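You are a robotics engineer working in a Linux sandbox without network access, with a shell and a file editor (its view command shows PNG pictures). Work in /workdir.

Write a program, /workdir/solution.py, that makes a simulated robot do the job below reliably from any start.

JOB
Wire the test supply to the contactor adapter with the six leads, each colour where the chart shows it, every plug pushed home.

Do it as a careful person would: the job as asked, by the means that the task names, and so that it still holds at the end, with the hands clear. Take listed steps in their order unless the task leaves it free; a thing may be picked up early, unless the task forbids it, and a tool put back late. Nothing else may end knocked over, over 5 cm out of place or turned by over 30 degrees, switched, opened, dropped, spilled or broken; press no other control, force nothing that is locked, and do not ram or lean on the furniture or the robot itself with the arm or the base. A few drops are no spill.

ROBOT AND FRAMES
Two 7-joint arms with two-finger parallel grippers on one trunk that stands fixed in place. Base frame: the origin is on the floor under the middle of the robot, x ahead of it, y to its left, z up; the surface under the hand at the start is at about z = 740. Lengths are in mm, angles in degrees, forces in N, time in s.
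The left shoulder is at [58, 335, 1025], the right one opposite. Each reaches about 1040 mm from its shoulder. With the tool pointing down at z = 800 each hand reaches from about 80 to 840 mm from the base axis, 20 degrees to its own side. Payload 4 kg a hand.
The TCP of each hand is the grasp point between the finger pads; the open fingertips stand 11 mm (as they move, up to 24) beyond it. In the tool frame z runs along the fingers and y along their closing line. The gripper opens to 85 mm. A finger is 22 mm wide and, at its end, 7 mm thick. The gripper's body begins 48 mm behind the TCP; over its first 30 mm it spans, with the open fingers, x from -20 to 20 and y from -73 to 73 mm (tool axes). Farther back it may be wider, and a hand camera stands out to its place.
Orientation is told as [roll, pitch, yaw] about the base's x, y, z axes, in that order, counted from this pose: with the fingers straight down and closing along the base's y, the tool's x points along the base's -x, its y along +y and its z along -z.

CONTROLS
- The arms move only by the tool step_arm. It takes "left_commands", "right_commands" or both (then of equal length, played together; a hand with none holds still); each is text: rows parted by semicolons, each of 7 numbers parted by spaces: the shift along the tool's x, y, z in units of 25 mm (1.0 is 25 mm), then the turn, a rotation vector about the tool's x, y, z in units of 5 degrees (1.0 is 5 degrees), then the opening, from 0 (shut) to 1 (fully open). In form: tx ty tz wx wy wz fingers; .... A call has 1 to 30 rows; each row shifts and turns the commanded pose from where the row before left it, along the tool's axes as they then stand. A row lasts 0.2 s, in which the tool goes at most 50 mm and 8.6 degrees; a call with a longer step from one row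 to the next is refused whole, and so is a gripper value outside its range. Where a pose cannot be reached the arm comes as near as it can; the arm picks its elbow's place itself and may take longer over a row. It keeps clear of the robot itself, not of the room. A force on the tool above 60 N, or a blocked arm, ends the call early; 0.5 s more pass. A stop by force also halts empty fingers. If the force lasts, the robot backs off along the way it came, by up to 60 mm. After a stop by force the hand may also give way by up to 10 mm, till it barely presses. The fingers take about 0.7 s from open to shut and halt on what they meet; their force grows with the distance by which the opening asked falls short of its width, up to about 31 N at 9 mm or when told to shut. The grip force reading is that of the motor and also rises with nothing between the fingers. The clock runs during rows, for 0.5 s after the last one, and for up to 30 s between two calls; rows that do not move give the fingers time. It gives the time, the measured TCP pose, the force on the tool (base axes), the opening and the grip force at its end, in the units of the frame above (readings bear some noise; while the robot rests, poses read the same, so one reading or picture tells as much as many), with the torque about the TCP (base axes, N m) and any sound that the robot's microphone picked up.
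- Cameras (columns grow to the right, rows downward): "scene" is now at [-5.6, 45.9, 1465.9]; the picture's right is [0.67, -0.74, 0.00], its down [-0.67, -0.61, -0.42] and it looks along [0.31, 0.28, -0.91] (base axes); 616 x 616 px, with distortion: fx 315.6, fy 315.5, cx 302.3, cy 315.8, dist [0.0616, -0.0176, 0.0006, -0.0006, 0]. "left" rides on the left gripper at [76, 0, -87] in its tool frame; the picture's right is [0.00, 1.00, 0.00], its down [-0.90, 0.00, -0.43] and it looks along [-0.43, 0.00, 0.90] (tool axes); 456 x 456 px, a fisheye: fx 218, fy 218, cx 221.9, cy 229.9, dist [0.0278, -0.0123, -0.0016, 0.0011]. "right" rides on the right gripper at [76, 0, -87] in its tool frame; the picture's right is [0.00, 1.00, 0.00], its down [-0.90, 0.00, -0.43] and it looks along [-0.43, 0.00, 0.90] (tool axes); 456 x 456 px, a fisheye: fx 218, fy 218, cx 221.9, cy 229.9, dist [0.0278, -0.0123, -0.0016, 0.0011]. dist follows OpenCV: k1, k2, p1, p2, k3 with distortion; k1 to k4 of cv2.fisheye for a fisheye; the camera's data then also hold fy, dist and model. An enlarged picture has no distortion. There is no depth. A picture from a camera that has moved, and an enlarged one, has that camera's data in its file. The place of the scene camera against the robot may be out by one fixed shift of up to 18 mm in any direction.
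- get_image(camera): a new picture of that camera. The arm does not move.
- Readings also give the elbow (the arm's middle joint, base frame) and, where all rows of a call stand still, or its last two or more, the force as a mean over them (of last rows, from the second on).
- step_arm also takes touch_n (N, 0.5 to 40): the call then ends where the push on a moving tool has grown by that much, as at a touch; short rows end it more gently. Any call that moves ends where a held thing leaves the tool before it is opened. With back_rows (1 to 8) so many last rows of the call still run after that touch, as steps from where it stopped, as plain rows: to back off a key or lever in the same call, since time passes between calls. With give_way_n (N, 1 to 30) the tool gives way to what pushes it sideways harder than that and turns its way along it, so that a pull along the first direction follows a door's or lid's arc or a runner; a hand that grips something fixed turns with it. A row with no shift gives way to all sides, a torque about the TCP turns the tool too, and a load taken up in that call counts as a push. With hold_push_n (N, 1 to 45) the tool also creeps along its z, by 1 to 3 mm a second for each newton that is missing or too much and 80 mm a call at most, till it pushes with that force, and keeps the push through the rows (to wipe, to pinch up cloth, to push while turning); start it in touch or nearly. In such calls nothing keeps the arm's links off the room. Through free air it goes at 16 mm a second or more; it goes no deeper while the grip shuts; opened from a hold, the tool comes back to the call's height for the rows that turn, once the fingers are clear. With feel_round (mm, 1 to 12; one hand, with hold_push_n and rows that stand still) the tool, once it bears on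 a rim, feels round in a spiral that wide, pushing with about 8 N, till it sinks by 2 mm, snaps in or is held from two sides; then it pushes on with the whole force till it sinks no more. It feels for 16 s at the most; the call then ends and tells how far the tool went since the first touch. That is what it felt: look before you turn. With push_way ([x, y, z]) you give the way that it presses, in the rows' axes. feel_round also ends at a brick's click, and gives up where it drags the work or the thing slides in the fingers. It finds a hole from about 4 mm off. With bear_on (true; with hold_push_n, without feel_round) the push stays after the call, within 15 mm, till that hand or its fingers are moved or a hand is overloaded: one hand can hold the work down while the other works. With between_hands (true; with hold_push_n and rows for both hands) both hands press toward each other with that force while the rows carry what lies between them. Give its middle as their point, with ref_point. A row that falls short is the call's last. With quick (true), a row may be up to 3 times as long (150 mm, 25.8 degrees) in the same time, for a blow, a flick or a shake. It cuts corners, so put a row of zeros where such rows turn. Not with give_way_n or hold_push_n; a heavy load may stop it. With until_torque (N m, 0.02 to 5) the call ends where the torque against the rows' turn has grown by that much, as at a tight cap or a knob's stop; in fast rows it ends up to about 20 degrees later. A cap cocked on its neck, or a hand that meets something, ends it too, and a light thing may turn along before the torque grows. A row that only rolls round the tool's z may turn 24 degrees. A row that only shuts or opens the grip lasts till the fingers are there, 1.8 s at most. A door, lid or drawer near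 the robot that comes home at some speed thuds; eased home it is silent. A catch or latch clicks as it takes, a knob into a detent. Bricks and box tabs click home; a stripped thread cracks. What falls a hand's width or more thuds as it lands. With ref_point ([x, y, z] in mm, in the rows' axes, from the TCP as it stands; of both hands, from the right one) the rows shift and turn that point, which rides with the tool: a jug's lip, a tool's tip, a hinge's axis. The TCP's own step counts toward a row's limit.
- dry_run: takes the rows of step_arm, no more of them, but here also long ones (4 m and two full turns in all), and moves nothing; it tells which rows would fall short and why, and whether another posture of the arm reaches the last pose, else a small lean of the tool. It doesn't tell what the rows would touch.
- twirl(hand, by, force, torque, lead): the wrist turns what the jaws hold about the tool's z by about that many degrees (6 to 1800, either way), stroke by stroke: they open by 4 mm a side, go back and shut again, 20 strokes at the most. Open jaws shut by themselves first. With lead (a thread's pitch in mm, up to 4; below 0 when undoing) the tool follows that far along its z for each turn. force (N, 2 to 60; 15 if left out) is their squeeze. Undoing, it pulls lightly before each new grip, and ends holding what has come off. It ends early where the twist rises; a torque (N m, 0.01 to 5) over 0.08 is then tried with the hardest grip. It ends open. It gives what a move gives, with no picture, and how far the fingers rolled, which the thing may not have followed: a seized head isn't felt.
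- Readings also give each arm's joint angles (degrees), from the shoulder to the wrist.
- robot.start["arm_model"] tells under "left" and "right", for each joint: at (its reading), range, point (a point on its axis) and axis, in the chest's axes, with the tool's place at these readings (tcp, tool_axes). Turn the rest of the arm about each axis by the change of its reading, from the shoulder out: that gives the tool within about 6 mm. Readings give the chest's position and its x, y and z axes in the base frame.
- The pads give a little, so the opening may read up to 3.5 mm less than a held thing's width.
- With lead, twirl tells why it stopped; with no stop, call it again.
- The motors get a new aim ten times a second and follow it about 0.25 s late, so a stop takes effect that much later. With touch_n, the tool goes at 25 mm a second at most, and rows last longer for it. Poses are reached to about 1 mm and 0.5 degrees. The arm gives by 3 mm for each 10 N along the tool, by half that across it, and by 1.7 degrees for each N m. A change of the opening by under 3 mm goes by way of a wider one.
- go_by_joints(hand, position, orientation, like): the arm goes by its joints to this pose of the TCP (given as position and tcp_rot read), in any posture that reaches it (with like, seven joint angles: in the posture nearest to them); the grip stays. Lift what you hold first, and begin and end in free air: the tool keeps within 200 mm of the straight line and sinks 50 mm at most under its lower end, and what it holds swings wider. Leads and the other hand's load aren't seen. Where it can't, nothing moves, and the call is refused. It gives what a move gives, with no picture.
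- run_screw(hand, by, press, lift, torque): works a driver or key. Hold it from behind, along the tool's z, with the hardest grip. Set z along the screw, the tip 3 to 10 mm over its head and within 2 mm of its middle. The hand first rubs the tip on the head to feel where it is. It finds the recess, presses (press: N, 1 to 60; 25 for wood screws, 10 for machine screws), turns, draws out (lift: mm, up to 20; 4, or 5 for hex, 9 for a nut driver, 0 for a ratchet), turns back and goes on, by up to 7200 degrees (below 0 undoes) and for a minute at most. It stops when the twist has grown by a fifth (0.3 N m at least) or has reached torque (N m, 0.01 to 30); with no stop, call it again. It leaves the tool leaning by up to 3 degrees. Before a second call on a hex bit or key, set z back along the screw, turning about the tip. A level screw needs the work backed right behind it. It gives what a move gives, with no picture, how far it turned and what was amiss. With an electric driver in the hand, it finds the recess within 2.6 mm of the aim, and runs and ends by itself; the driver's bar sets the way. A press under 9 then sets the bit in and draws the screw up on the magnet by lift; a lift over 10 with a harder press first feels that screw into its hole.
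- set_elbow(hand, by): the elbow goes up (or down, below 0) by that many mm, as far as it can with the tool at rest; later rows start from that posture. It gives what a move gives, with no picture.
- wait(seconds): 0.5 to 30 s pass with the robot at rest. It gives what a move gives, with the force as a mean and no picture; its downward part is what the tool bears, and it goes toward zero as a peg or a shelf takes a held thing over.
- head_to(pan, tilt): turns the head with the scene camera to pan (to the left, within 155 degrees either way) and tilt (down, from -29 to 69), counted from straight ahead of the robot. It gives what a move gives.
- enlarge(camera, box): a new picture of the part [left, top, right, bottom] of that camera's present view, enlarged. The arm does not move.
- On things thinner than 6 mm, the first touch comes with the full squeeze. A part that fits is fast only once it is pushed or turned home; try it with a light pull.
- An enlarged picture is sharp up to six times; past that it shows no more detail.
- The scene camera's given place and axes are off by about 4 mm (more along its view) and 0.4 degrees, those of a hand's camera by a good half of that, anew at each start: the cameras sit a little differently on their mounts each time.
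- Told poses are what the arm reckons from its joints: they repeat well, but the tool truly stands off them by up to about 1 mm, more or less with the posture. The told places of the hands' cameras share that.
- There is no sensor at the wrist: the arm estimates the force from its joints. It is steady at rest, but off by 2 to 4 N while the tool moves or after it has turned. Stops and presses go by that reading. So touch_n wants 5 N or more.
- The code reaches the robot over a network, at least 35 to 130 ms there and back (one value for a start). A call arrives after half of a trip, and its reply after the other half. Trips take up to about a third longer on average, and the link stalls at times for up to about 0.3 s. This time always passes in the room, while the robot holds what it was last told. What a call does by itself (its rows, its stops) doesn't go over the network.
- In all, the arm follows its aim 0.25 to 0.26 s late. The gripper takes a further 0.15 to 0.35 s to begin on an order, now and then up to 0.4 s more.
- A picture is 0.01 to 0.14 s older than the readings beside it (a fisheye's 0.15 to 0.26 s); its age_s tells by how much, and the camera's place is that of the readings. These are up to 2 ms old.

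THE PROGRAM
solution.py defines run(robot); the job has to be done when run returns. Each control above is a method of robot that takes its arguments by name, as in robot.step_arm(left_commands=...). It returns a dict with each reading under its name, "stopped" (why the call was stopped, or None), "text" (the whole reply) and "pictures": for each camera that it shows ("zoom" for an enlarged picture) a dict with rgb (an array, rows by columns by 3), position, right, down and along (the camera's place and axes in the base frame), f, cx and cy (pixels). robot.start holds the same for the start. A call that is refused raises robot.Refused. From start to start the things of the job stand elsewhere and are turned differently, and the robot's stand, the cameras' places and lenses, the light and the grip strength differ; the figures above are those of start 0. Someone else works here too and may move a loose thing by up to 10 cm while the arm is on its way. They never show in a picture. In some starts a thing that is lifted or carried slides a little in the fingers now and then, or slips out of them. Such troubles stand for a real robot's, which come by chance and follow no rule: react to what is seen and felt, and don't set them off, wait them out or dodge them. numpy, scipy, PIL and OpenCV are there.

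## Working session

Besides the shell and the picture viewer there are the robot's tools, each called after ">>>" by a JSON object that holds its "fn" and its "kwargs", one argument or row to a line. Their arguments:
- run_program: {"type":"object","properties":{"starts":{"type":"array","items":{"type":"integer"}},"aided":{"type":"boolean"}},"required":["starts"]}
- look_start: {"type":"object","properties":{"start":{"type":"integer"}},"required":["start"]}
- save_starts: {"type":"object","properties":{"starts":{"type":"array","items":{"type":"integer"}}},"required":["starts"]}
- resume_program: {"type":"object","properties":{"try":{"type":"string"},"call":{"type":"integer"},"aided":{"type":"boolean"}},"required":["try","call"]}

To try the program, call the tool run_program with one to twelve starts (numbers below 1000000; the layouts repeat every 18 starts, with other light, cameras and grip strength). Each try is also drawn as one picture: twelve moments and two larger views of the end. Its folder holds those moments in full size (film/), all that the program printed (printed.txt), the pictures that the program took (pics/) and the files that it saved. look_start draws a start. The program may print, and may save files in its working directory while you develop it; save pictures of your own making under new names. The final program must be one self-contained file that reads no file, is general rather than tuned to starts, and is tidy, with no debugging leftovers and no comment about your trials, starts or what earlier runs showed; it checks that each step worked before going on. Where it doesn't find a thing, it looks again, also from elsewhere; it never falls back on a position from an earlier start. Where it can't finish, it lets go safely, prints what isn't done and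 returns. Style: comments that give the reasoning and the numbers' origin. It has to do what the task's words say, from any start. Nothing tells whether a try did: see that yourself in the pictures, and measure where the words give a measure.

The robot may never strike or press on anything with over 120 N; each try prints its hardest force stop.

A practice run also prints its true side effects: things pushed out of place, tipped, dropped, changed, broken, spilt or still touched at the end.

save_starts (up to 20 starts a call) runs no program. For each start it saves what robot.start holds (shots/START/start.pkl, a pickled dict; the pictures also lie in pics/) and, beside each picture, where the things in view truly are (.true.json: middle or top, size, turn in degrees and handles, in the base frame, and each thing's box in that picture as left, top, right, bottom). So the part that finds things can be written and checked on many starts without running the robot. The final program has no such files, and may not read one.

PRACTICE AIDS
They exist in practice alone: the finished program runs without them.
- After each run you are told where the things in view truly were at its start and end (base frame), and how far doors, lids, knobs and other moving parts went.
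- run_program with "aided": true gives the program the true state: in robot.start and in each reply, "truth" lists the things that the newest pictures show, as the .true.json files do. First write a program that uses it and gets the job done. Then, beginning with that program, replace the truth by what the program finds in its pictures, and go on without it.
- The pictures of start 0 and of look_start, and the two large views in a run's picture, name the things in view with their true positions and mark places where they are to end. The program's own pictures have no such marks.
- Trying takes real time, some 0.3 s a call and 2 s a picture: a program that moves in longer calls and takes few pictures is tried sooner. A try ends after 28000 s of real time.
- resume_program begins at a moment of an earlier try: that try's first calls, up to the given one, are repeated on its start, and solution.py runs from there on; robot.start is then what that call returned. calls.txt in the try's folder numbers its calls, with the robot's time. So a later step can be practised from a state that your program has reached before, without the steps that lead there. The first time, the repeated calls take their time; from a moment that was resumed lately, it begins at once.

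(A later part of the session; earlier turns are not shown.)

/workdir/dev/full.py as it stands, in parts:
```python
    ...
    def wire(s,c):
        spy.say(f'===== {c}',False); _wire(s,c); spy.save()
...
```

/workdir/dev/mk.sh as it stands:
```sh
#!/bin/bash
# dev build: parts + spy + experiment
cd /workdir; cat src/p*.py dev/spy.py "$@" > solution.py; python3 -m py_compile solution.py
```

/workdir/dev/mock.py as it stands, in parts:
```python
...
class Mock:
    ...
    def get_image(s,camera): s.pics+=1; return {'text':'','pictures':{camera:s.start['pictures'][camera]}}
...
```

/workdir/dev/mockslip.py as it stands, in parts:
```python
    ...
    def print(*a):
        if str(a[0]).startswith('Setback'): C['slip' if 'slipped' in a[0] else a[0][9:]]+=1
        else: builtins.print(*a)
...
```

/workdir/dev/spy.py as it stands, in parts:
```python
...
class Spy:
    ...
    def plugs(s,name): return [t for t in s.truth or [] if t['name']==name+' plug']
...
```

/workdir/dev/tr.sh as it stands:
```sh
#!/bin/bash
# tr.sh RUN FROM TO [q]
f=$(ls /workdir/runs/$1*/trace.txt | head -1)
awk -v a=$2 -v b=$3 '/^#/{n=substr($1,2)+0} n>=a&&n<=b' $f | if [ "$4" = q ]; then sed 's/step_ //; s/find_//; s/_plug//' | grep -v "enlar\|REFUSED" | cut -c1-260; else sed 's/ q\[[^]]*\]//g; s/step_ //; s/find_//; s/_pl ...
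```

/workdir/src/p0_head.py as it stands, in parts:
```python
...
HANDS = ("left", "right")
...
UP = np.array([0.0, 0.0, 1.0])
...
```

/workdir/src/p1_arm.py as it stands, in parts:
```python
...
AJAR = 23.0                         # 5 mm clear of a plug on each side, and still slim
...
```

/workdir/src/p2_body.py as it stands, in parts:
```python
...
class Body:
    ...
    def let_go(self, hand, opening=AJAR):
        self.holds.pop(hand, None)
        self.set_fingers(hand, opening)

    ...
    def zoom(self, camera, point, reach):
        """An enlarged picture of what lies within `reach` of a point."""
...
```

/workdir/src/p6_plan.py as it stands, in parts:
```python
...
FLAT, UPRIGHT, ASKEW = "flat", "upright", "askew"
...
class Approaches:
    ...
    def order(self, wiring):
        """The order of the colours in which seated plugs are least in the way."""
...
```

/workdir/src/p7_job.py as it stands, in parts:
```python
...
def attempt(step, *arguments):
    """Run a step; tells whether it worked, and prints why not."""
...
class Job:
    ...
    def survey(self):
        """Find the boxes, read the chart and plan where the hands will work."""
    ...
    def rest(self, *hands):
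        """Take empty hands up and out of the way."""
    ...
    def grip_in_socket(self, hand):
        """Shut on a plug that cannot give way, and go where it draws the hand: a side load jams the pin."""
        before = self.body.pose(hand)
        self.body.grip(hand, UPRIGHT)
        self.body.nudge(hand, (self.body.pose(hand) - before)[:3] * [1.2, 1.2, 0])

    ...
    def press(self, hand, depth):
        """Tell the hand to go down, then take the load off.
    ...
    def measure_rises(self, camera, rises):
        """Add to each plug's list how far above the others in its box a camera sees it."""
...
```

View /workdir/tmp/a.png

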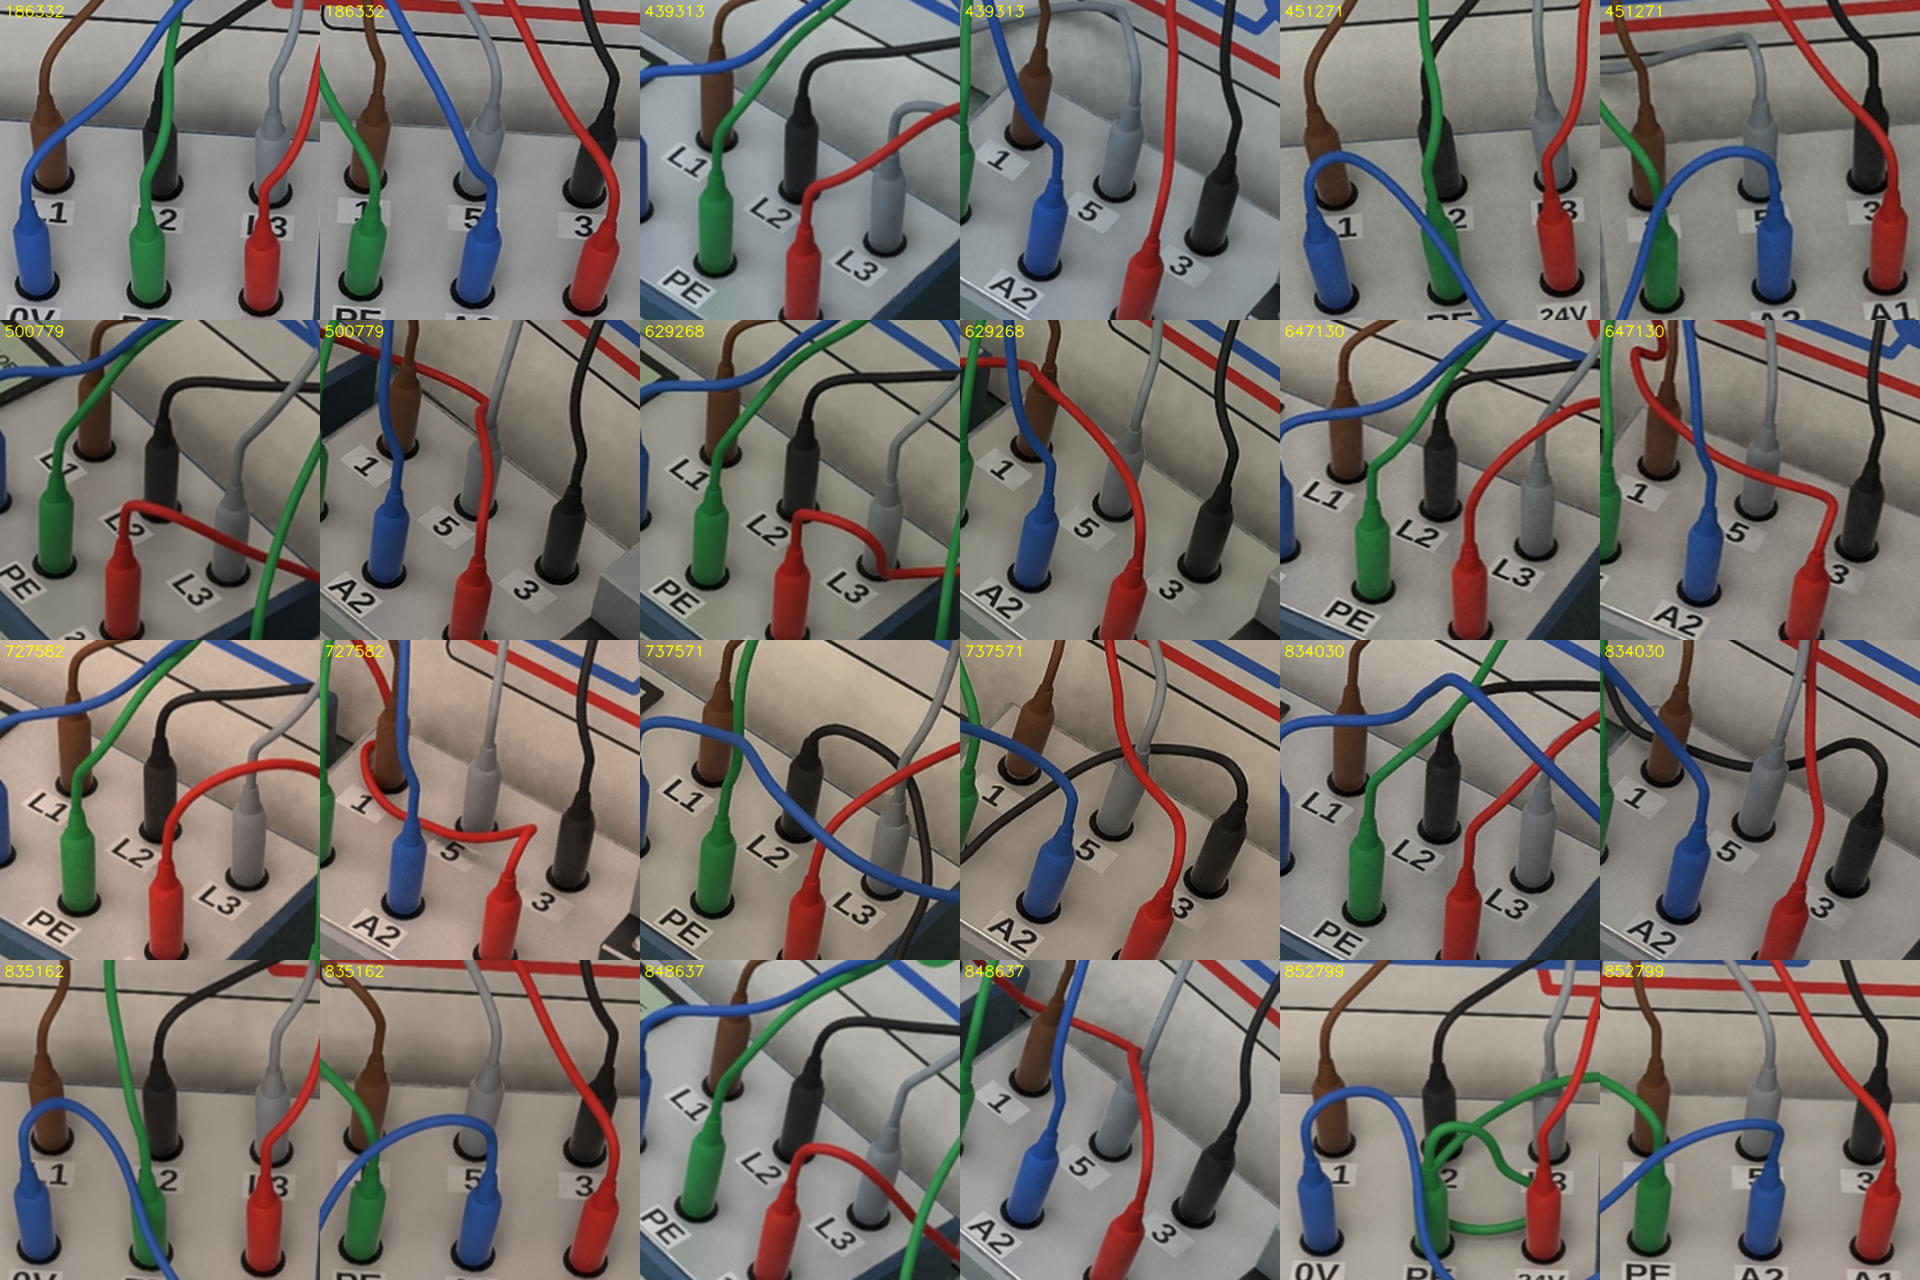

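```bash
cd /workdir && md5sum solution.py keep/solution_044.py && cat dev/pics.py && awk '{printf "%s:%s:%s ", $1,int($2),substr($4,1,1)}' runs/044_start629268/calls.txt | tr ' ' '\n' | sed -n 105,235p | tr '\n' ' '; echo; python3 dev/pics.py 044_start629268 | cut -c1-1800
```

```text
86e5c29daeafc52bca67de9d04c71653  solution.py
86e5c29daeafc52bca67de9d04c71653  keep/solution_044.py
import sys,glob,json,cv2,numpy as np,os
sys.path.insert(0,'dev')
from mont import mont
def pic(f):
    p=json.load(open(f[:-4]+'.json')); p['rgb']=cv2.imread(f)[...,::-1].copy(); p['name']=os.path.basename(f)[:-4]; return p
def files(run,kind='zoom'): return sorted(glob.glob(f'runs/{run}/pics/*_{kind}.png'),key=lambda f:int(os.path.basename(f).split('_')[0]))
def cam(f):
    p=json.load(open(f[:-4]+'.json')); return 'S' if p['position'][2]>1400 and abs(p['position'][0])<100 else 'H%d'%p['position'][2]
if __name__=='__main__':
    run=sys.argv[1]
    if len(sys.argv)==2:
        print(' '.join(os.path.basename(f).split('_')[0]+cam(f) for f in files(run)))
    else:
        F=[f for n in eval(sys.argv[2]) for f in glob.glob(f'runs/{run}/pics/{n:03d}_*.png')]
        mont([cv2.imread(f) for f in F],int(sys.argv[3]),int(sys.argv[4]),labels=[os.path.basename(f) for f in F])
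105:234:s 106:234:e 107:236:s 108:236:e 109:238:s 110:238:e 111:242:s 112:247:s 113:254:s 114:256:s 115:256:e 116:257:s 117:257:e 118:258:s 119:260:s 120:260:s 121:262:s 122:263:s 123:264:s 124:266:s 125:271:s 126:276:s 127:282:s 128:284:s 129:284:e 130:286:s 131:286:e 132:287:s 133:288:s 134:289:s 135:290:s 136:291:s 137:292:s 138:293:s 139:294:s 140:296:s 141:296:s 142:297:s 143:299:s 144:300:s 145:301:s 146:302:s 147:303:s 148:304:s 149:305:s 150:306:s 151:307:s 152:309:s 153:314:s 154:322:s 155:323:s 156:329:s 157:337:s 158:343:s 159:350:s 160:356:s 161:357:s 162:360:s 163:365:s 164:365:e 165:372:s 166:373:s 167:375:s 168:376:s 169:377:s 170:379:s 171:379:e 172:382:s 173:385:g 174:387:g 175:399:s 176:402:s 177:403:s 178:408:s 179:409:s 180:409:e 181:411:s 182:411:e 183:413:s 184:413:e 185:414:s 186:414:e 187:416:s 188:416:e 189:417:s 190:417:e 191:421:s 192:426:s 193:433:s 194:435:s 195:435:e 196:436:s 197:436:e 198:438:s 199:438:s 200:439:s 201:441:s 202:442:s 203:443:s 204:445:s 205:451:s 206:456:s 207:462:s 208:464:s 209:464:e 210:465:s 211:465:e 212:466:s 213:466:e 214:467:s 215:469:s 216:469:s 217:475:s 218:476:s 219:478:s 220:484:s 221:489:s 222:494:s 223:494:e 224:495:e 225:500:s 226:500:e 227:502:s 228:502:e 229:503:s 230:504:s 231:506:s 232:507:s 233:519:s 234:521:s 235:526:s 
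005S 006S 009S 010S 011S 014H981 016H897 036H882 038H873 040H874 048H870 050H877 052H877 055H878 057H877 063H1027 065H889 067H857 081H1016 083H889 085H857 099S 100S 102H984 104H898 120H882 122H869 124H869 131H870 133H876 135H876 137H877 143H889 145H857 159H889 161H860 198S 206H890 216H882 218H879 220H879 222H879 224H847 226H846 232H888 234H857 247H889 249H857 251H857 263S 264S 266H984 268H899 284H881 286H875 289H875 294H870 296H876 298H876 300H876 302H877 308H888 310H858 323H889 325H858 336S 337S 338S 339S 341H1008 344H925 357H881 359H893 362H893 367H872 369H876 371H877 373H877 375H877 377H877 379H893 381H893 387H887 389H855 401H889 403H857 405H848 417S 418S 420H981 422H897 435H880 437H874 439H874 444H871 446H876 449H875 454H888 456H858 468H890 470H858 482S 483S 484S 487H999 489H913 504H881 506H882 508H884 513H870 516H877 518H878 520H878 522H879 527H888 529H845 541H891 543H858 555S 556S 559H1043
```

View /workdir/runs/044_start629268/film.png

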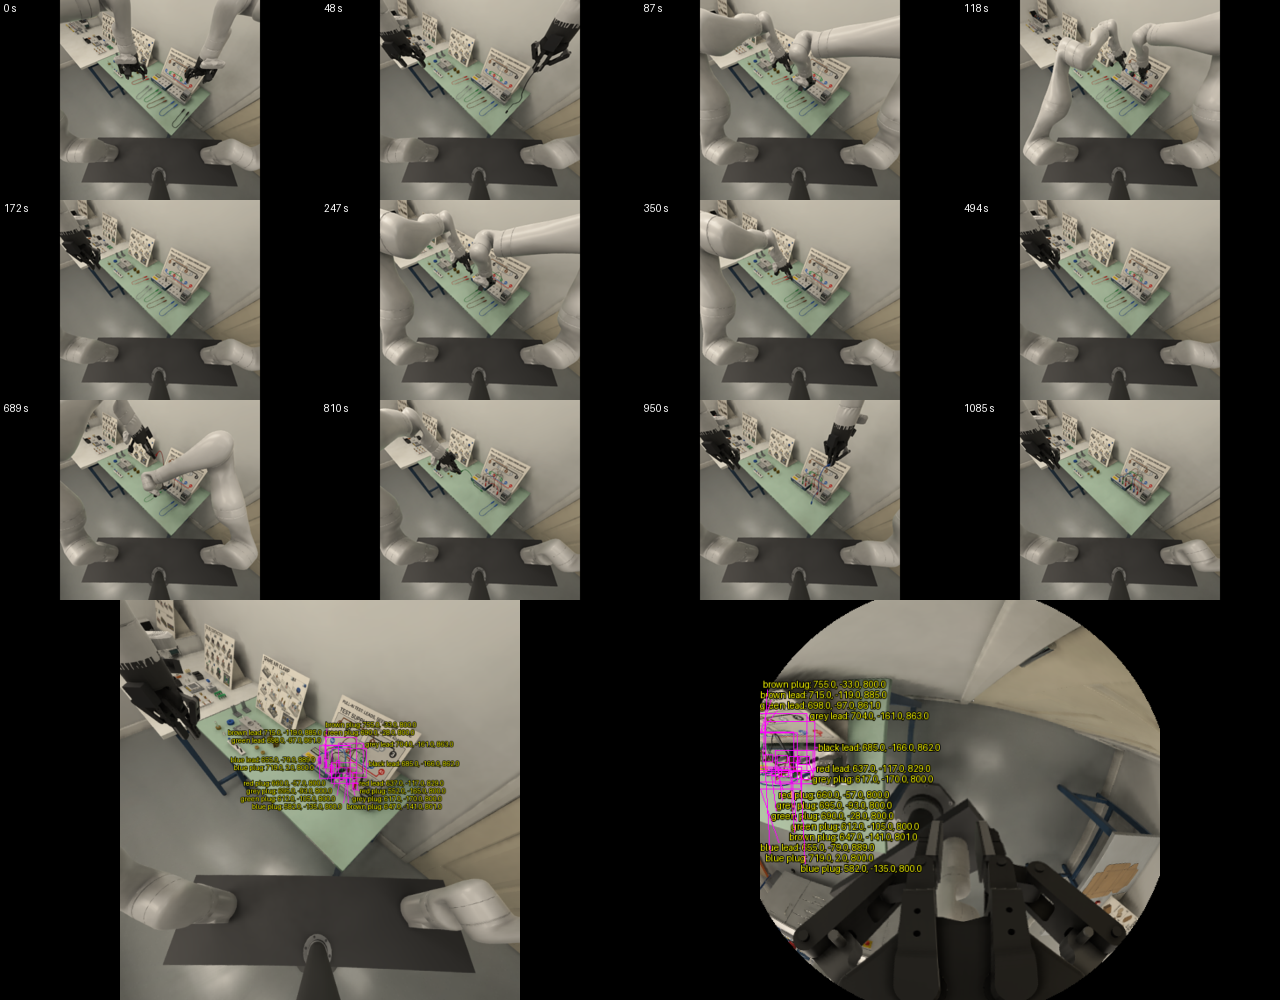

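```bash
cd /workdir && cat > dev/x8.py <<'EOF'
def MAIN(robot):
    job=Job(robot); job.survey()
    for c in job.approaches.order(job.wiring)[:2]: job.wire(c)
    rises={s:[] for s in job.filled}
    job.measure_rises('scene',rises)
    for h in HANDS: attempt(job.measure_rises,h,rises); job.rest(h)
    print({s:np.round(r,1).tolist() for s,r in rises.items()})
EOF
dev/mk.sh dev/full.py dev/x8.py
```

```text
(no output)
```

>>> {"fn": "run_program", "kwargs": {
  "starts": [629268,834030],
  "aided": true
}}

```text
start 629268: the program ran to its end; ended at 349 s after 163 calls; force stops 0; side effects: none; picture: runs/045_start629268/film.png
truly, at the start (base frame, mm): red lead middle [760.0, 247.0, 743.0]; red plug middle [832.0, 164.0, 746.0], turned -151.0 degrees; red plug middle [793.0, 143.0, 746.0], turned -151.0 degrees; grey lead middle [582.0, 184.0, 743.0]; grey plug middle [680.0, 136.0, 746.0], turned -128.0 degrees; grey plug middle [653.0, 101.0, 746.0], turned -128.0 degrees; green lead middle [544.0, 92.0, 743.0]; green plug middle [633.0, 27.0, 746.0], turned -138.0 degrees; green plug middle [600.0, -3.0, 746.0], turned -138.0 degrees; brown lead middle [466.0, 52.0, 743.0]; brown plug middle [537.0, -31.0, 746.0], turned -151.0 degrees; brown plug middle [499.0, -53.0, 746.0], turned -151.0 degrees; blue lead middle [401.0, -57.0, 743.0]; blue plug middle [486.0, -126.0, 746.0], turned -140.0 degrees; blue plug middle [452.0, -154.0, 746.0], turned -140.0 degrees; black lead middle [304.0, -162.0, 743.0]
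truly, at the end (base frame, mm): red lead middle [760.0, 247.0, 743.0]; red plug middle [832.0, 164.0, 746.0], turned -151.0 degrees; red plug middle [793.0, 143.0, 746.0], turned -151.0 degrees; grey lead middle [704.0, -163.0, 862.0]; grey plug middle [695.0, -93.0, 800.0], turned -86.0 degrees; grey plug middle [617.0, -170.0, 800.0], turned 177.0 degrees; green lead middle [544.0, 92.0, 743.0]; green plug middle [633.0, 27.0, 746.0], turned -138.0 degrees; green plug middle [600.0, -3.0, 746.0], turned -138.0 degrees; brown lead middle [466.0, 52.0, 743.0]; brown plug middle [537.0, -31.0, 746.0], turned -151.0 degrees; brown plug middle [499.0, -53.0, 746.0], turned -151.0 degrees; blue lead middle [401.0, -57.0, 743.0]; blue plug middle [486.0, -126.0, 746.0], turned -140.0 degrees; blue plug middle [452.0, -154.0, 746.0], turned -140.0 degrees; black lead middle [683.0, -169.0, 860.0]
#163 {('right', 2): [0.2, 0.0, -0.7], ('left', 1): [-0.2, 0.0, -0.3], ('left', 2): [0.0, 0.4, 1.2], ('right', 1): [-0.5, 1.2, 0.0]}

start 834030: the program ran to its end; ended at 358 s after 158 calls; force stops 0; side effects: none; picture: runs/045_start834030/film.png
truly, at the start (base frame, mm): red lead middle [300.0, 622.0, 743.0]; red plug middle [409.0, 615.0, 746.0], turned -106.0 degrees; red plug middle [397.0, 572.0, 746.0], turned -106.0 degrees; grey lead middle [312.0, 442.0, 744.0]; grey plug middle [394.0, 523.0, 746.0], turned -56.0 degrees; grey plug middle [411.0, 480.0, 746.0], turned -55.0 degrees; green lead middle [298.0, 382.0, 744.0]; green plug middle [398.0, 426.0, 746.0], turned -77.0 degrees; green plug middle [408.0, 383.0, 746.0], turned -79.0 degrees; brown lead middle [277.0, 279.0, 743.0]; brown plug middle [382.0, 310.0, 746.0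], turned -85.0 degrees; brown plug middle [386.0, 266.0, 746.0], turned -85.0 degrees; blue lead middle [302.0, 172.0, 743.0]; blue plug middle [405.0, 212.0, 746.0], turned -81.0 degrees; blue plug middle [412.0, 168.0, 746.0], turned -81.0 degrees; black lead middle [253.0, 99.0, 743.0]
truly, at the end (base frame, mm): red lead middle [300.0, 622.0, 743.0]; red plug middle [409.0, 615.0, 746.0], turned -106.0 degrees; red plug middle [397.0, 572.0, 746.0], turned -106.0 degrees; grey lead middle [312.0, 442.0, 744.0]; grey plug middle [394.0, 523.0, 746.0], turned -56.0 degrees; grey plug middle [411.0, 480.0, 746.0], turned -55.0 degrees; green lead middle [298.0, 382.0, 744.0]; green plug middle [398.0, 426.0, 746.0], turned -77.0 degrees; green plug middle [408.0, 383.0, 746.0], turned -79.0 degrees; brown lead middle [598.0, 401.0, 871.0]; brown plug middle [548.0, 468.0, 800.0], turned -8.0 degrees; brown plug middle [557.0, 308.0, 800.0], turned -166.0 degrees; blue lead middle [302.0, 172.0, 743.0]; blue plug middle [405.0, 212.0, 746.0], turned -81.0 degrees; blue plug middle [412.0, 168.0, 746.0], turned -81.0 degrees; black lead middle [569.0, 331.0, 826.0]
#158 {('left', 0): [1.4, 0.3, 0.0], ('right', 2): [0.0, 0.0, 0.0], ('left', 1): [0.0, 0.0, -0.8], ('right', 0): [0.1, 4.8, 1.1]}
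```

```bash
cd /workdir && cp keep/solution_044.py solution.py; cat runs/045_*/printed.txt; dev/tr.sh 045_start629268 113 172; grep -h "heard" runs/045_start834030/trace.txt | cut -c1-200
```

```text
#163 {('right', 2): [0.2, 0.0, -0.7], ('left', 1): [-0.2, 0.0, -0.3], ('left', 2): [0.0, 0.4, 1.2], ('right', 1): [-0.5, 1.2, 0.0]}
#158 {('left', 0): [1.4, 0.3, 0.0], ('right', 2): [0.0, 0.0, 0.0], ('left', 1): [0.0, 0.0, -0.8], ('right', 0): [0.1, 4.8, 1.1]}
#113 [242.2] close_in<catch | l [570.4,-4.5,858.5] [-40,-75] F[0.8,2.5,-2.1] w48.8
      hanging grey [573.6 -11.7 839.3] ax [-0.19 -0.07  0.98] merit 0.62 vs expected [ 1.2  1.8 -0.2] off [-0.  -0.6  0.3]
#115 [243.8] set_fingers<grip | l [570.3,-4.6,858.7] [-40,-75] F[0.4,2.1,-1.7] w12.8
      held grey [572.2 -11.8 837.9] ax [0.   0.01 1.  ] merit 0.56 vs expected [-0.3  1.5 -1.1] off [0.2 0.2 0.9]
#117 [247.7] carry<carry_over | l [593.5,60.8,894.0] [-36,-75] F[-0.6,-0.9,-1.9] w12.8 | r [555.4,-47.6,1096.9] [-18,-25] F[0.7,1.2,1.7] w12.4
#118 [253.0] carry<carry_over | l [614.6,77.7,1005.2] [-22,-75] F[1.2,-1.8,-0.2] w12.8 | r [477.9,-51.4,1005.6] [-22,-25] F[1.0,-1.7,0.9] w12.4
#119 [260.0] carry<carry_over | l [705.3,-29.5,962.7] [-15,-51] F[1.7,3.6,-0.1] w12.8 | r [555.6,-179.6,964.9] [-15,-29] F[-1.8,1.3,-1.6] w12.4
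#120 [262.0] connect<next_step | r [613.8,-163.0,872.5] [-40,-49] F[-0.1,0.1,-2.8] w12.4
      held grey [ 619.8 -167.7  853.3] ax [-0.05  0.04  1.  ] merit 0.51 vs expected [0.2 0.3 0.2] off [0.9 1.2 0.3]
      fit_panel [ 602.9 -154.1  783. ] hd -45.3 rings 0.3 moved [ 0.8 -1.4 -2.4]
#122 [263.5] line_up<hole | r [612.2,-165.2,838.6] [-40,-49] F[-0.3,1.9,-0.9] w12.4
      held grey [ 618.3 -170.9  819.4] ax [-0.02  0.01  1.  ] merit 0.46 vs expected [ 0.3 -0.9  0.1] off [1.3 1.1 0.4]
      fit_panel [ 601.2 -152.5  785.5] hd -45.3 rings 2.3 moved [-0.9  0.2  0. ]
#124 [264.6] line_up<hole | r [612.1,-163.2,840.0] [-40,-49] F[-0.5,1.3,-1.3] w12.4
#125 [265.8] nudge<press | r [611.4,-163.6,831.1] [-40,-50] F[-0.5,1.5,3.8] w12.4
#126 [266.5] nudge<press | r [611.5,-163.6,831.1] [-40,-49] F[0.5,2.0,1.2] w12.4
#127 [268.1] nudge<press | r [611.8,-163.5,821.3] [-41,-50] F[-3.8,-0.7,14.8] w12.4 !! heard: snap
#128 [268.9] nudge<press | r [612.0,-163.7,821.3] [-40,-49] F[0.8,-0.7,-0.8] w12.4
#129 [270.0] set_fingers<let_go | r [611.7,-163.5,821.1] [-40,-49] F[0.2,-0.3,-1.9] w22.8
#130 [271.9] take_freest<withdraw | r [591.1,-139.6,826.4] [-40,-49] F[0.3,0.1,-0.4] w22.8
#131 [277.4] take_freest<get_clear | r [473.1,-142.4,828.8] [0,-49] F[-1.9,-0.9,-1.1] w22.8
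#132 [282.3] take_freest<withdraw | r [442.4,-172.6,930.2] [0,-49] F[0.2,2.8,0.5] w22.8
#133 [288.7] reach<rest | r [342.7,-546.3,1185.4] [0,143] F[-1.1,3.6,-0.4] w22.8
#134 [290.7] connect<next_step | l [688.8,-86.3,871.1] [-40,-40] F[0.9,2.6,1.2] w12.8
      held grey [694.6 -91.1 850.5] ax [ 0.01 -0.    1.  ] merit 0.54 vs expected [ 0.1 -0.   0.2] off [ 0.6 -0.1  0.5]
      fit_panel [708. -47. 785.] hd -44.5 rings 1.3 moved [ 0.9 -0.8 -0.7]
#136 [292.2] line_up<hole | l [689.3,-89.2,840.3] [-40,-40] F[-0.3,3.7,0.4] w12.8
      held grey [695.3 -93.7 819.3] ax [ 0.02 -0.01  1.  ] merit 0.66 vs expected [ 0.2  0.2 -0.4] off [0.2 0.3 0.3]
      fit_panel [708.  -46.5 785.2] hd -44.5 rings 1.5 moved [ 1.  -0.3 -0.6]
#138 [293.3] line_up<hole | l [690.5,-90.1,841.4] [-40,-40] F[1.5,4.5,-0.4] w12.8
#139 [294.5] nudge<press | l [691.1,-89.7,832.9] [-40,-40] F[-1.1,4.0,5.0] w12.8
#140 [295.2] nudge<press | l [691.1,-89.6,832.9] [-40,-40] F[0.3,2.6,3.3] w12.8
#141 [296.8] nudge<press | l [692.2,-90.6,828.3] [-41,-40] F[-2.3,4.9,16.2] w12.4
#142 [297.6] nudge<press | l [691.5,-90.2,828.4] [-40,-40] F[3.0,1.4,0.2] w12.4
#143 [298.7] set_fingers<let_go | l [690.6,-90.3,828.5] [-40,-41] F[0.0,3.5,-0.4] w22.8
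#144 [299.9] set_fingers<grip | l [691.0,-89.9,828.6] [-40,-41] F[0.7,3.5,0.4] w12.4
#145 [300.6] nudge<grip_in_socket | l [691.0,-89.9,828.6] [-40,-41] F[0.4,3.4,0.5] w12.4
#146 [302.1] nudge<press | l [691.6,-90.3,822.4] [-40,-41] F[-3.1,5.1,11.7] w12.4 !! heard: snap
#147 [302.9] nudge<press | l [691.8,-90.4,822.4] [-40,-40] F[1.3,0.9,1.2] w12.4
#148 [304.0] set_fingers<let_go | l [690.8,-89.3,822.9] [-40,-40] F[1.1,2.9,-0.5] w22.8
#149 [305.8] take_freest<withdraw | l [669.0,-70.3,828.5] [-32,-41] F[-0.6,1.0,1.9] w22.4
#150 [311.2] take_freest<get_clear | l [671.8,49.0,830.3] [0,-41] F[-0.8,-1.1,0.2] w22.4
#151 [316.2] take_freest<withdraw | l [673.0,103.9,926.0] [0,-41] F[0.2,2.5,-2.2] w22.4
#152 [321.6] reach<rest | l [419.4,332.3,1185.0] [0,180] F[1.6,-1.8,-1.5] w22.4
      plug_rise black -0.4
      plug_rise grey -0.2
      plug_rise black 0.2
      plug_rise grey -0.5
#154 [324.5] reach<travel | l [525.9,175.6,1101.0] [0,-128] F[1.4,0.7,-1.6] w22.4
#155 [327.2] reach<travel | l [630.0,27.5,1015.7] [-35,-75] F[0.7,0.7,-1.7] w22.4
      plug_rise black 1.9
      plug_rise grey 2.3
      plug_rise black 3.0
      plug_rise grey 4.3
#157 [330.5] reach<rest | l [525.8,176.0,1101.4] [0,-128] F[2.3,-2.8,-1.3] w22.4
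#158 [332.8] reach<rest | l [419.1,332.4,1184.5] [0,179] F[-0.1,-2.6,-2.0] w22.4
#159 [336.8] reach<travel | r [438.8,-308.4,1100.7] [-18,-121] F[-0.6,1.5,-2.9] w22.8
#160 [340.6] reach<travel | r [524.1,-74.7,1015.2] [-35,-25] F[0.6,0.6,0.6] w22.8
      plug_rise black -0.3
      plug_rise grey 1.2
      plug_rise black -1.4
      plug_rise grey -0.8
#162 [344.9] reach<rest | r [439.1,-308.2,1100.9] [-17,-121] F[1.2,4.1,-1.3] w22.8
#163 [348.6] reach<rest | r [342.9,-546.9,1185.1] [0,143] F[-0.2,3.6,-0.7] w22.8
>>> {('right', 2): [0.2, 0.0, -0.7], ('left', 1): [-0.2, 0.0, -0.3], ('left', 2): [0.0, 0.4, 1.2], ('right', 1): [-0.5, 1.2, 0.0]}
#58 [343|126.4] step_ nudge<press | r [548.4,228.6,820.0] [-48,-20] F[-5.8,-6.0,14.4] w12.5 q[62,74,-17,39,67,78,71] !! heard: snap
#74 [418|155.8] step_ nudge<press | l [540.4,427.4,824.3] [-41,-9] F[-4.0,2.7,15.1] w12.5 q[4,41,39,134,-121,51,-35] !! heard: snap
#128 [743|283.6] step_ nudge<press | r [552.8,308.0,822.5] [-36,13] F[-3.2,-5.0,13.8] w12.5 q[51,70,-34,47,72,59,100] !! heard: snap
#143 [810|313.7] step_ nudge<press | l [544.1,468.4,823.2] [-48,-8] F[-10.4,0.3,21.4] w12.5 q[-19,42,21,134,-128,55,-17] !! heard: snap
```

```bash
cd /workdir && cat > dev/e18.py <<'EOF'
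import glob,re,numpy as np,collections,sys
np.set_printoptions(precision=1,suppress=True,linewidth=200)
def st(l):
    m=re.search(r'\| (\w) \[(.*?)\] \[(.*?)\] F\[(.*?)\]',l); return m[1],np.array(eval(m[2])),eval(m[3]),np.array(eval(m[4]))
C=collections.Counter(); OK=[]
for f in sorted(glob.glob(f'runs/{sys.argv[1]}*/trace.txt')):
    L=open(f).read().split('\n'); i=0; col=''
    while i<len(L):
        if L[i].startswith('====='): col=L[i][6:]
        if 'line_up<' in L[i] and 'nudge<press' in L[i+1]:
            k=i+1
            while k<len(L) and re.search('press|let_go|grip|find_hole<',L[k]) and not L[k].startswith('>>>'): k+=1
            P=[l for l in L[i+1:k] if 'nudge<press' in l][::2]; feel=any('find_hole<' in l for l in L[i+1:k])
            C[len(P),feel]+=1
            if len(P)>1:
                h,p0,o,F0=st(L[i]); a=np.radians(o[1]); R=np.array([[np.cos(a),np.sin(a),0],[-np.sin(a),np.cos(a),0],[0,0,1]])
                ax=np.array(re.search(r'ax \[(.*?)\]',L[i-2])[1].split(),float)
                row=np.r_[R@(st(P[0])[1]-p0),R@(st(P[1])[1]-p0),R@(st(P[1])[3]-F0),(R@ax)[:2]*57]
                if len(P)>2 or feel: print(f[5:20],L[i].split()[0],h,col,o,len(P),int(feel),row)
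                else: OK.append(row)
            i=k
        i+=1
print(C); print(np.mean(OK,0),np.std(OK,0))
EOF
python3 dev/e18.py '04[1-5]'; python3 dev/pics.py 044_start629268 "[135,137,159,161]" 4 480; cp tmp/a.png tmp/b.png
cat > dev/x9.py <<'EOF'
def setup(robot):
    globals()['mount_error']=lambda *a:np.zeros(3)
    job=Job(robot); body=job.body
    body.holds={'left':UPRIGHT}; body.opening={'left':0,'right':AJAR}
    return job,body
def MAIN(robot):
    job,body=setup(robot); h='left'
    def tell(t):
        r=body.reading; v=robot.get_image(camera=h)
        print(t,r[h+'_position'],r[h+'_tcp_rot'],r[h+'_force'],r[h+'_torque'],[(p['centre'],p.get('tilt')) for p in robot.plugs('grey') if p['centre'][0]>660])
    tell('start'); _n=body.nudge
    def nudge(*a,**k): _n(*a,**k); tell('nudge')
    body.nudge=nudge
    for again in range(4):
        if again: body.let_go(h); tell('open'); body.zoom(h,body.aim[h][:3]-25*UP,45); job.grip_in_socket(h)
        job.press(h,17+again)
        if body.snapped: break
    print(body.snapped)
EOF
dev/mk.sh dev/full.py dev/x9.py; sed -n 128,152p runs/044_start629268/calls.txt | tr '\n' ';'
```

```text
041_start1/trac #135 l grey (-40, -44) 3 0 [  0.1   0.5  -8.2   1.6   0.7 -13.7  -3.5  -0.5  19.1   2.4  -0. ]
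041_start4/trac #325 l red (-35, -61) 3 1 [ -0.   -0.2  -6.1  -1.5   0.5 -15.1  -5.9  -3.9  15.8  -8.7  -0.4]
042_start560085 #130 l grey (-40, -40) 3 0 [  0.2  -0.1  -7.6  -0.3   0.2 -13.3  -9.8  -1.3  16.7   4.   -0.4]
042_start560085 #335 l green (-40, -60) 3 0 [  0.9   0.4  -7.4   0.3   0.7 -13.9  -6.4  -2.8  18.3   1.8  -0.4]
042_start745598 #267 l red (-40, -61) 3 0 [  1.4  -0.6  -9.6   0.6  -0.2 -14.9  -5.1  -3.1  17.5   1.3  -0.1]
042_start745598 #337 l green (-46, -58) 3 1 [  0.9   0.1  -5.9   0.9   0.9 -14.4  -7.6  -4.6  16.8   2.5  -0.2]
042_start883612 #135 l grey (-40, -41) 3 0 [  0.2   0.1  -7.6   0.2   0.1 -13.7  -8.4  -1.5  17.    3.2  -0.2]
042_start885839 #319 l green (-40, -64) 3 0 [  0.4   0.2  -8.8   0.6   0.6 -14.5  -8.6  -4.4  18.3   6.1  -0.4]
042_start885839 #521 r black (-40, -55) 5 1 [  2.2   0.4  -3.9   4.2   2.  -21.3   2.    4.7  13.7   4.2   2. ]
045_start629268 #138 l grey (-40, -40) 3 0 [  0.2   0.7  -8.5   1.6   0.7 -13.1  -3.2  -2.1  16.6   1.2   0.3]
045_start834030 #50 r black (-48, -19) 3 0 [  1.1   0.1  -8.1   0.4   0.4 -14.   -1.3  -8.5  17.8   2.9   0.4]
Counter({(2, False): 201, (1, True): 21, (3, False): 8, (3, True): 2, (5, True): 1})
[  0.3   0.   -8.3  -0.1   0.1 -18.   -3.6  -2.6  16.2   0.7  -0. ] [0.6 0.5 0.7 0.6 0.4 0.6 2.  2.8 3.2 2.5 0.3]
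128 284.8 s step_arm;129 284.8 s enlarge;130 286.3 s step_arm;131 286.3 s enlarge;132 287.4 s step_arm;133 288.5 s step_arm;134 289.3 s step_arm;135 290.8 s step_arm;136 291.6 s step_arm;137 292.7 s step_arm;138 293.9 s step_arm;139 294.7 s step_arm;140 296.0 s step_arm;141 296.8 s step_arm;142 297.9 s step_arm;143 299.3 s step_arm;144 300.1 s step_arm;145 301.5 s step_arm;146 302.2 s step_arm;147 303.4 s step_arm;148 304.6 s step_arm;149 305.3 s step_arm;150 306.7 s step_arm;151 307.4 s step_arm;152 309.0 s step_arm;
```

View /workdir/tmp/b.png

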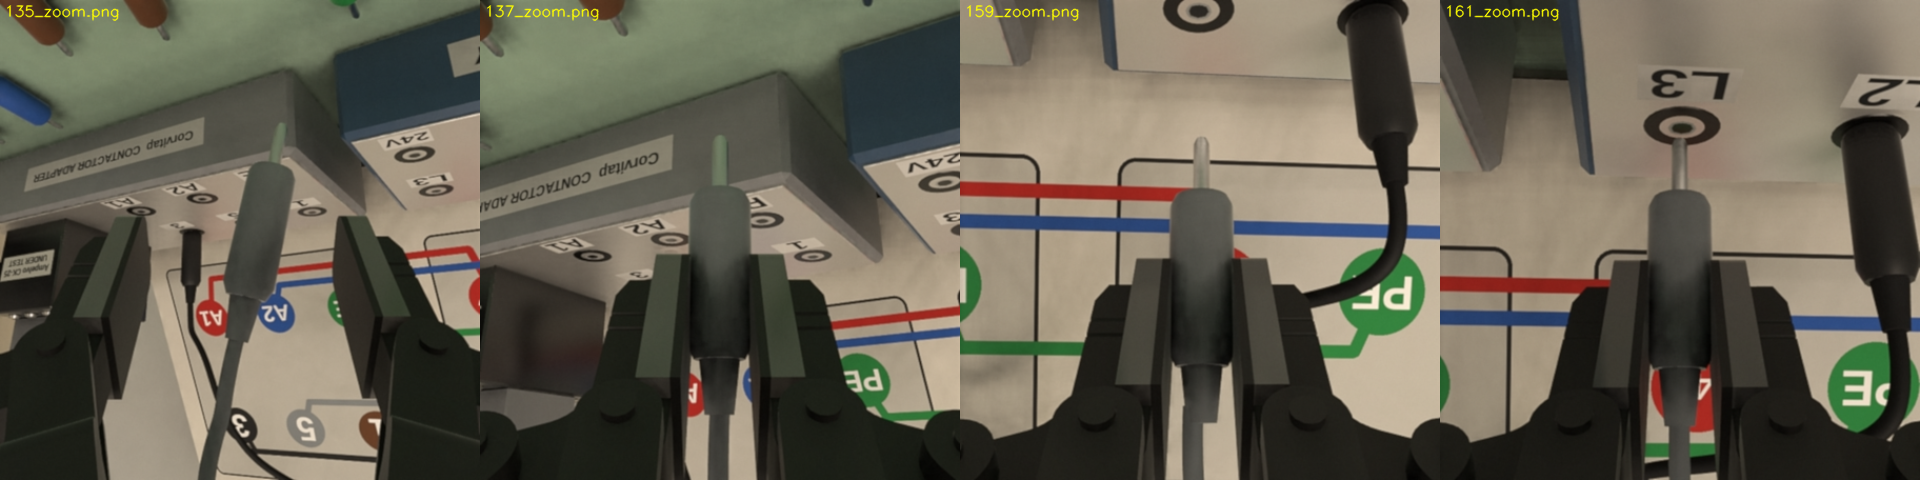

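>>> {"fn": "resume_program", "kwargs": {
  "try": "044_start629268",
  "call": 134,
  "aided": true
}}

```text
start 629268: the program ran to its end; ended at 304 s after 28 calls; force stops 0; side effects: grey test lead a is still touched; picture: runs/046_start629268/film.png
truly, at the start (base frame, mm): red lead middle [760.0, 247.0, 743.0]; red plug middle [832.0, 164.0, 746.0], turned -151.0 degrees; red plug middle [793.0, 143.0, 746.0], turned -151.0 degrees; grey lead middle [582.0, 184.0, 743.0]; grey plug middle [680.0, 136.0, 746.0], turned -128.0 degrees; grey plug middle [653.0, 101.0, 746.0], turned -128.0 degrees; green lead middle [544.0, 92.0, 743.0]; green plug middle [633.0, 27.0, 746.0], turned -138.0 degrees; green plug middle [600.0, -3.0, 746.0], turned -138.0 degrees; brown lead middle [466.0, 52.0, 743.0]; brown plug middle [537.0, -31.0, 746.0], turned -151.0 degrees; brown plug middle [499.0, -53.0, 746.0], turned -151.0 degrees; blue lead middle [401.0, -57.0, 743.0]; blue plug middle [486.0, -126.0, 746.0], turned -140.0 degrees; blue plug middle [452.0, -154.0, 746.0], turned -140.0 degrees; black lead middle [304.0, -162.0, 743.0]
truly, at the end (base frame, mm): red lead middle [760.0, 247.0, 743.0]; red plug middle [832.0, 164.0, 746.0], turned -151.0 degrees; red plug middle [793.0, 143.0, 746.0], turned -151.0 degrees; grey lead middle [704.0, -163.0, 866.0]; grey plug middle [696.0, -94.0, 800.0], turned -86.0 degrees; grey plug middle [617.0, -170.0, 800.0], turned 176.0 degrees; green lead middle [544.0, 92.0, 743.0]; green plug middle [633.0, 27.0, 746.0], turned -138.0 degrees; green plug middle [600.0, -3.0, 746.0], turned -138.0 degrees; brown lead middle [466.0, 52.0, 743.0]; brown plug middle [537.0, -31.0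, 746.0], turned -151.0 degrees; brown plug middle [499.0, -53.0, 746.0], turned -151.0 degrees; blue lead middle [401.0, -57.0, 743.0]; blue plug middle [486.0, -126.0, 746.0], turned -140.0 degrees; blue plug middle [452.0, -154.0, 746.0], turned -140.0 degrees; black lead middle [685.0, -166.0, 863.0]
#4 start [687.5, -86.5, 833.3] [-0.1, -39.6, -40.8] [-1.4, 2.7, 2.3] [0.05, -0.01, 0.15] [([696.0, -94.0, 810.0], 3)]
#6 nudge [688.3, -87.3, 828.2] [0.0, -40.3, -40.9] [-3.5, 4.0, 15.4] [0.05, 0.1, 0.19] [([697.0, -94.0, 805.0], 5)]
#8 nudge [688.1, -87.1, 828.4] [-0.1, -39.8, -40.8] [2.1, 0.9, 0.4] [-0.17, 0.01, 0.09] [([697.0, -94.0, 805.0], 5)]
#10 open [687.0, -86.2, 828.5] [0.4, -39.5, -41.1] [1.5, 3.5, 0.5] [-0.11, 0.34, -0.12] [([696.0, -93.0, 805.0], 1)]
#14 nudge [687.0, -86.1, 828.4] [0.4, -39.5, -41.1] [1.0, 3.5, 0.9] [0.01, 0.21, -0.15] [([696.0, -93.0, 805.0], 1)]
#16 nudge [689.1, -87.6, 826.3] [-0.1, -40.5, -40.7] [-4.3, 3.7, 17.3] [0.21, 0.1, 0.24] [([697.0, -94.0, 804.0], 6)]
#18 nudge [688.3, -87.2, 826.5] [-0.1, -39.7, -40.7] [3.4, 1.2, 2.1] [-0.05, 0.31, -0.08] [([696.0, -94.0, 804.0], 4)]
#20 open [687.2, -86.2, 826.8] [-0.1, -39.8, -40.7] [-0.3, 2.3, 1.1] [0.05, 0.0, 0.01] [([696.0, -93.0, 804.0], 1)]
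#24 nudge [687.3, -86.1, 826.6] [0.0, -39.7, -40.7] [-0.1, 2.6, 1.0] [0.17, -0.05, -0.07] [([696.0, -93.0, 804.0], 1)]
#26 nudge [688.2, -87.2, 821.9] [0.0, -40.6, -40.8] [-5.0, 5.7, 18.2] [0.27, 0.15, -0.02] [([696.0, -94.0, 800.0], 4)]
#28 nudge [688.1, -87.1, 822.0] [-0.1, -40.0, -40.8] [3.0, 0.2, 0.8] [0.16, -0.09, -0.02] [([696.0, -94.0, 800.0], 3)]
#28 1
```

```bash
cd /workdir && cp keep/solution_044.py solution.py && md5sum solution.py && cat src/p*.py | md5sum && wc solution.py && python3 -c "import ast;ast.parse(open('solution.py').read())" && grep -nE "open\(|imwrite|pickle|truth|np\.save|np\.load" solution.py
```

```text
86e5c29daeafc52bca67de9d04c71653  solution.py
86e5c29daeafc52bca67de9d04c71653  -
  2059  13293 107942 solution.py
```

```bash
cd /workdir && python3 -c "
import random
random.seed()
used=[834030,500779,727582,629268,848637,852799,737571,439313,451271,186332,835162,647130]
print(sorted(u%18 for u in used))
rest=[l for l in range(18) if l not in {u%18 for u in used}]
print(rest)
out=[random.randrange(1000,55000)*18+l for l in rest]+[random.randrange(10000,999999) for _ in range(4)]
print(out,[o%18 for o in out])
"; df -h /workdir | tail -1
```

```text
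[0, 1, 3, 4, 5, 6, 9, 11, 12, 13, 14, 16]
[2, 7, 8, 10, 15, 17]
[424928, 292543, 90638, 218368, 123567, 217151, 894197, 729553, 240501, 216504] [2, 7, 8, 10, 15, 17, 11, 13, 3, 0]
/dev/vda        252G  6.7G   75G   9% /
```

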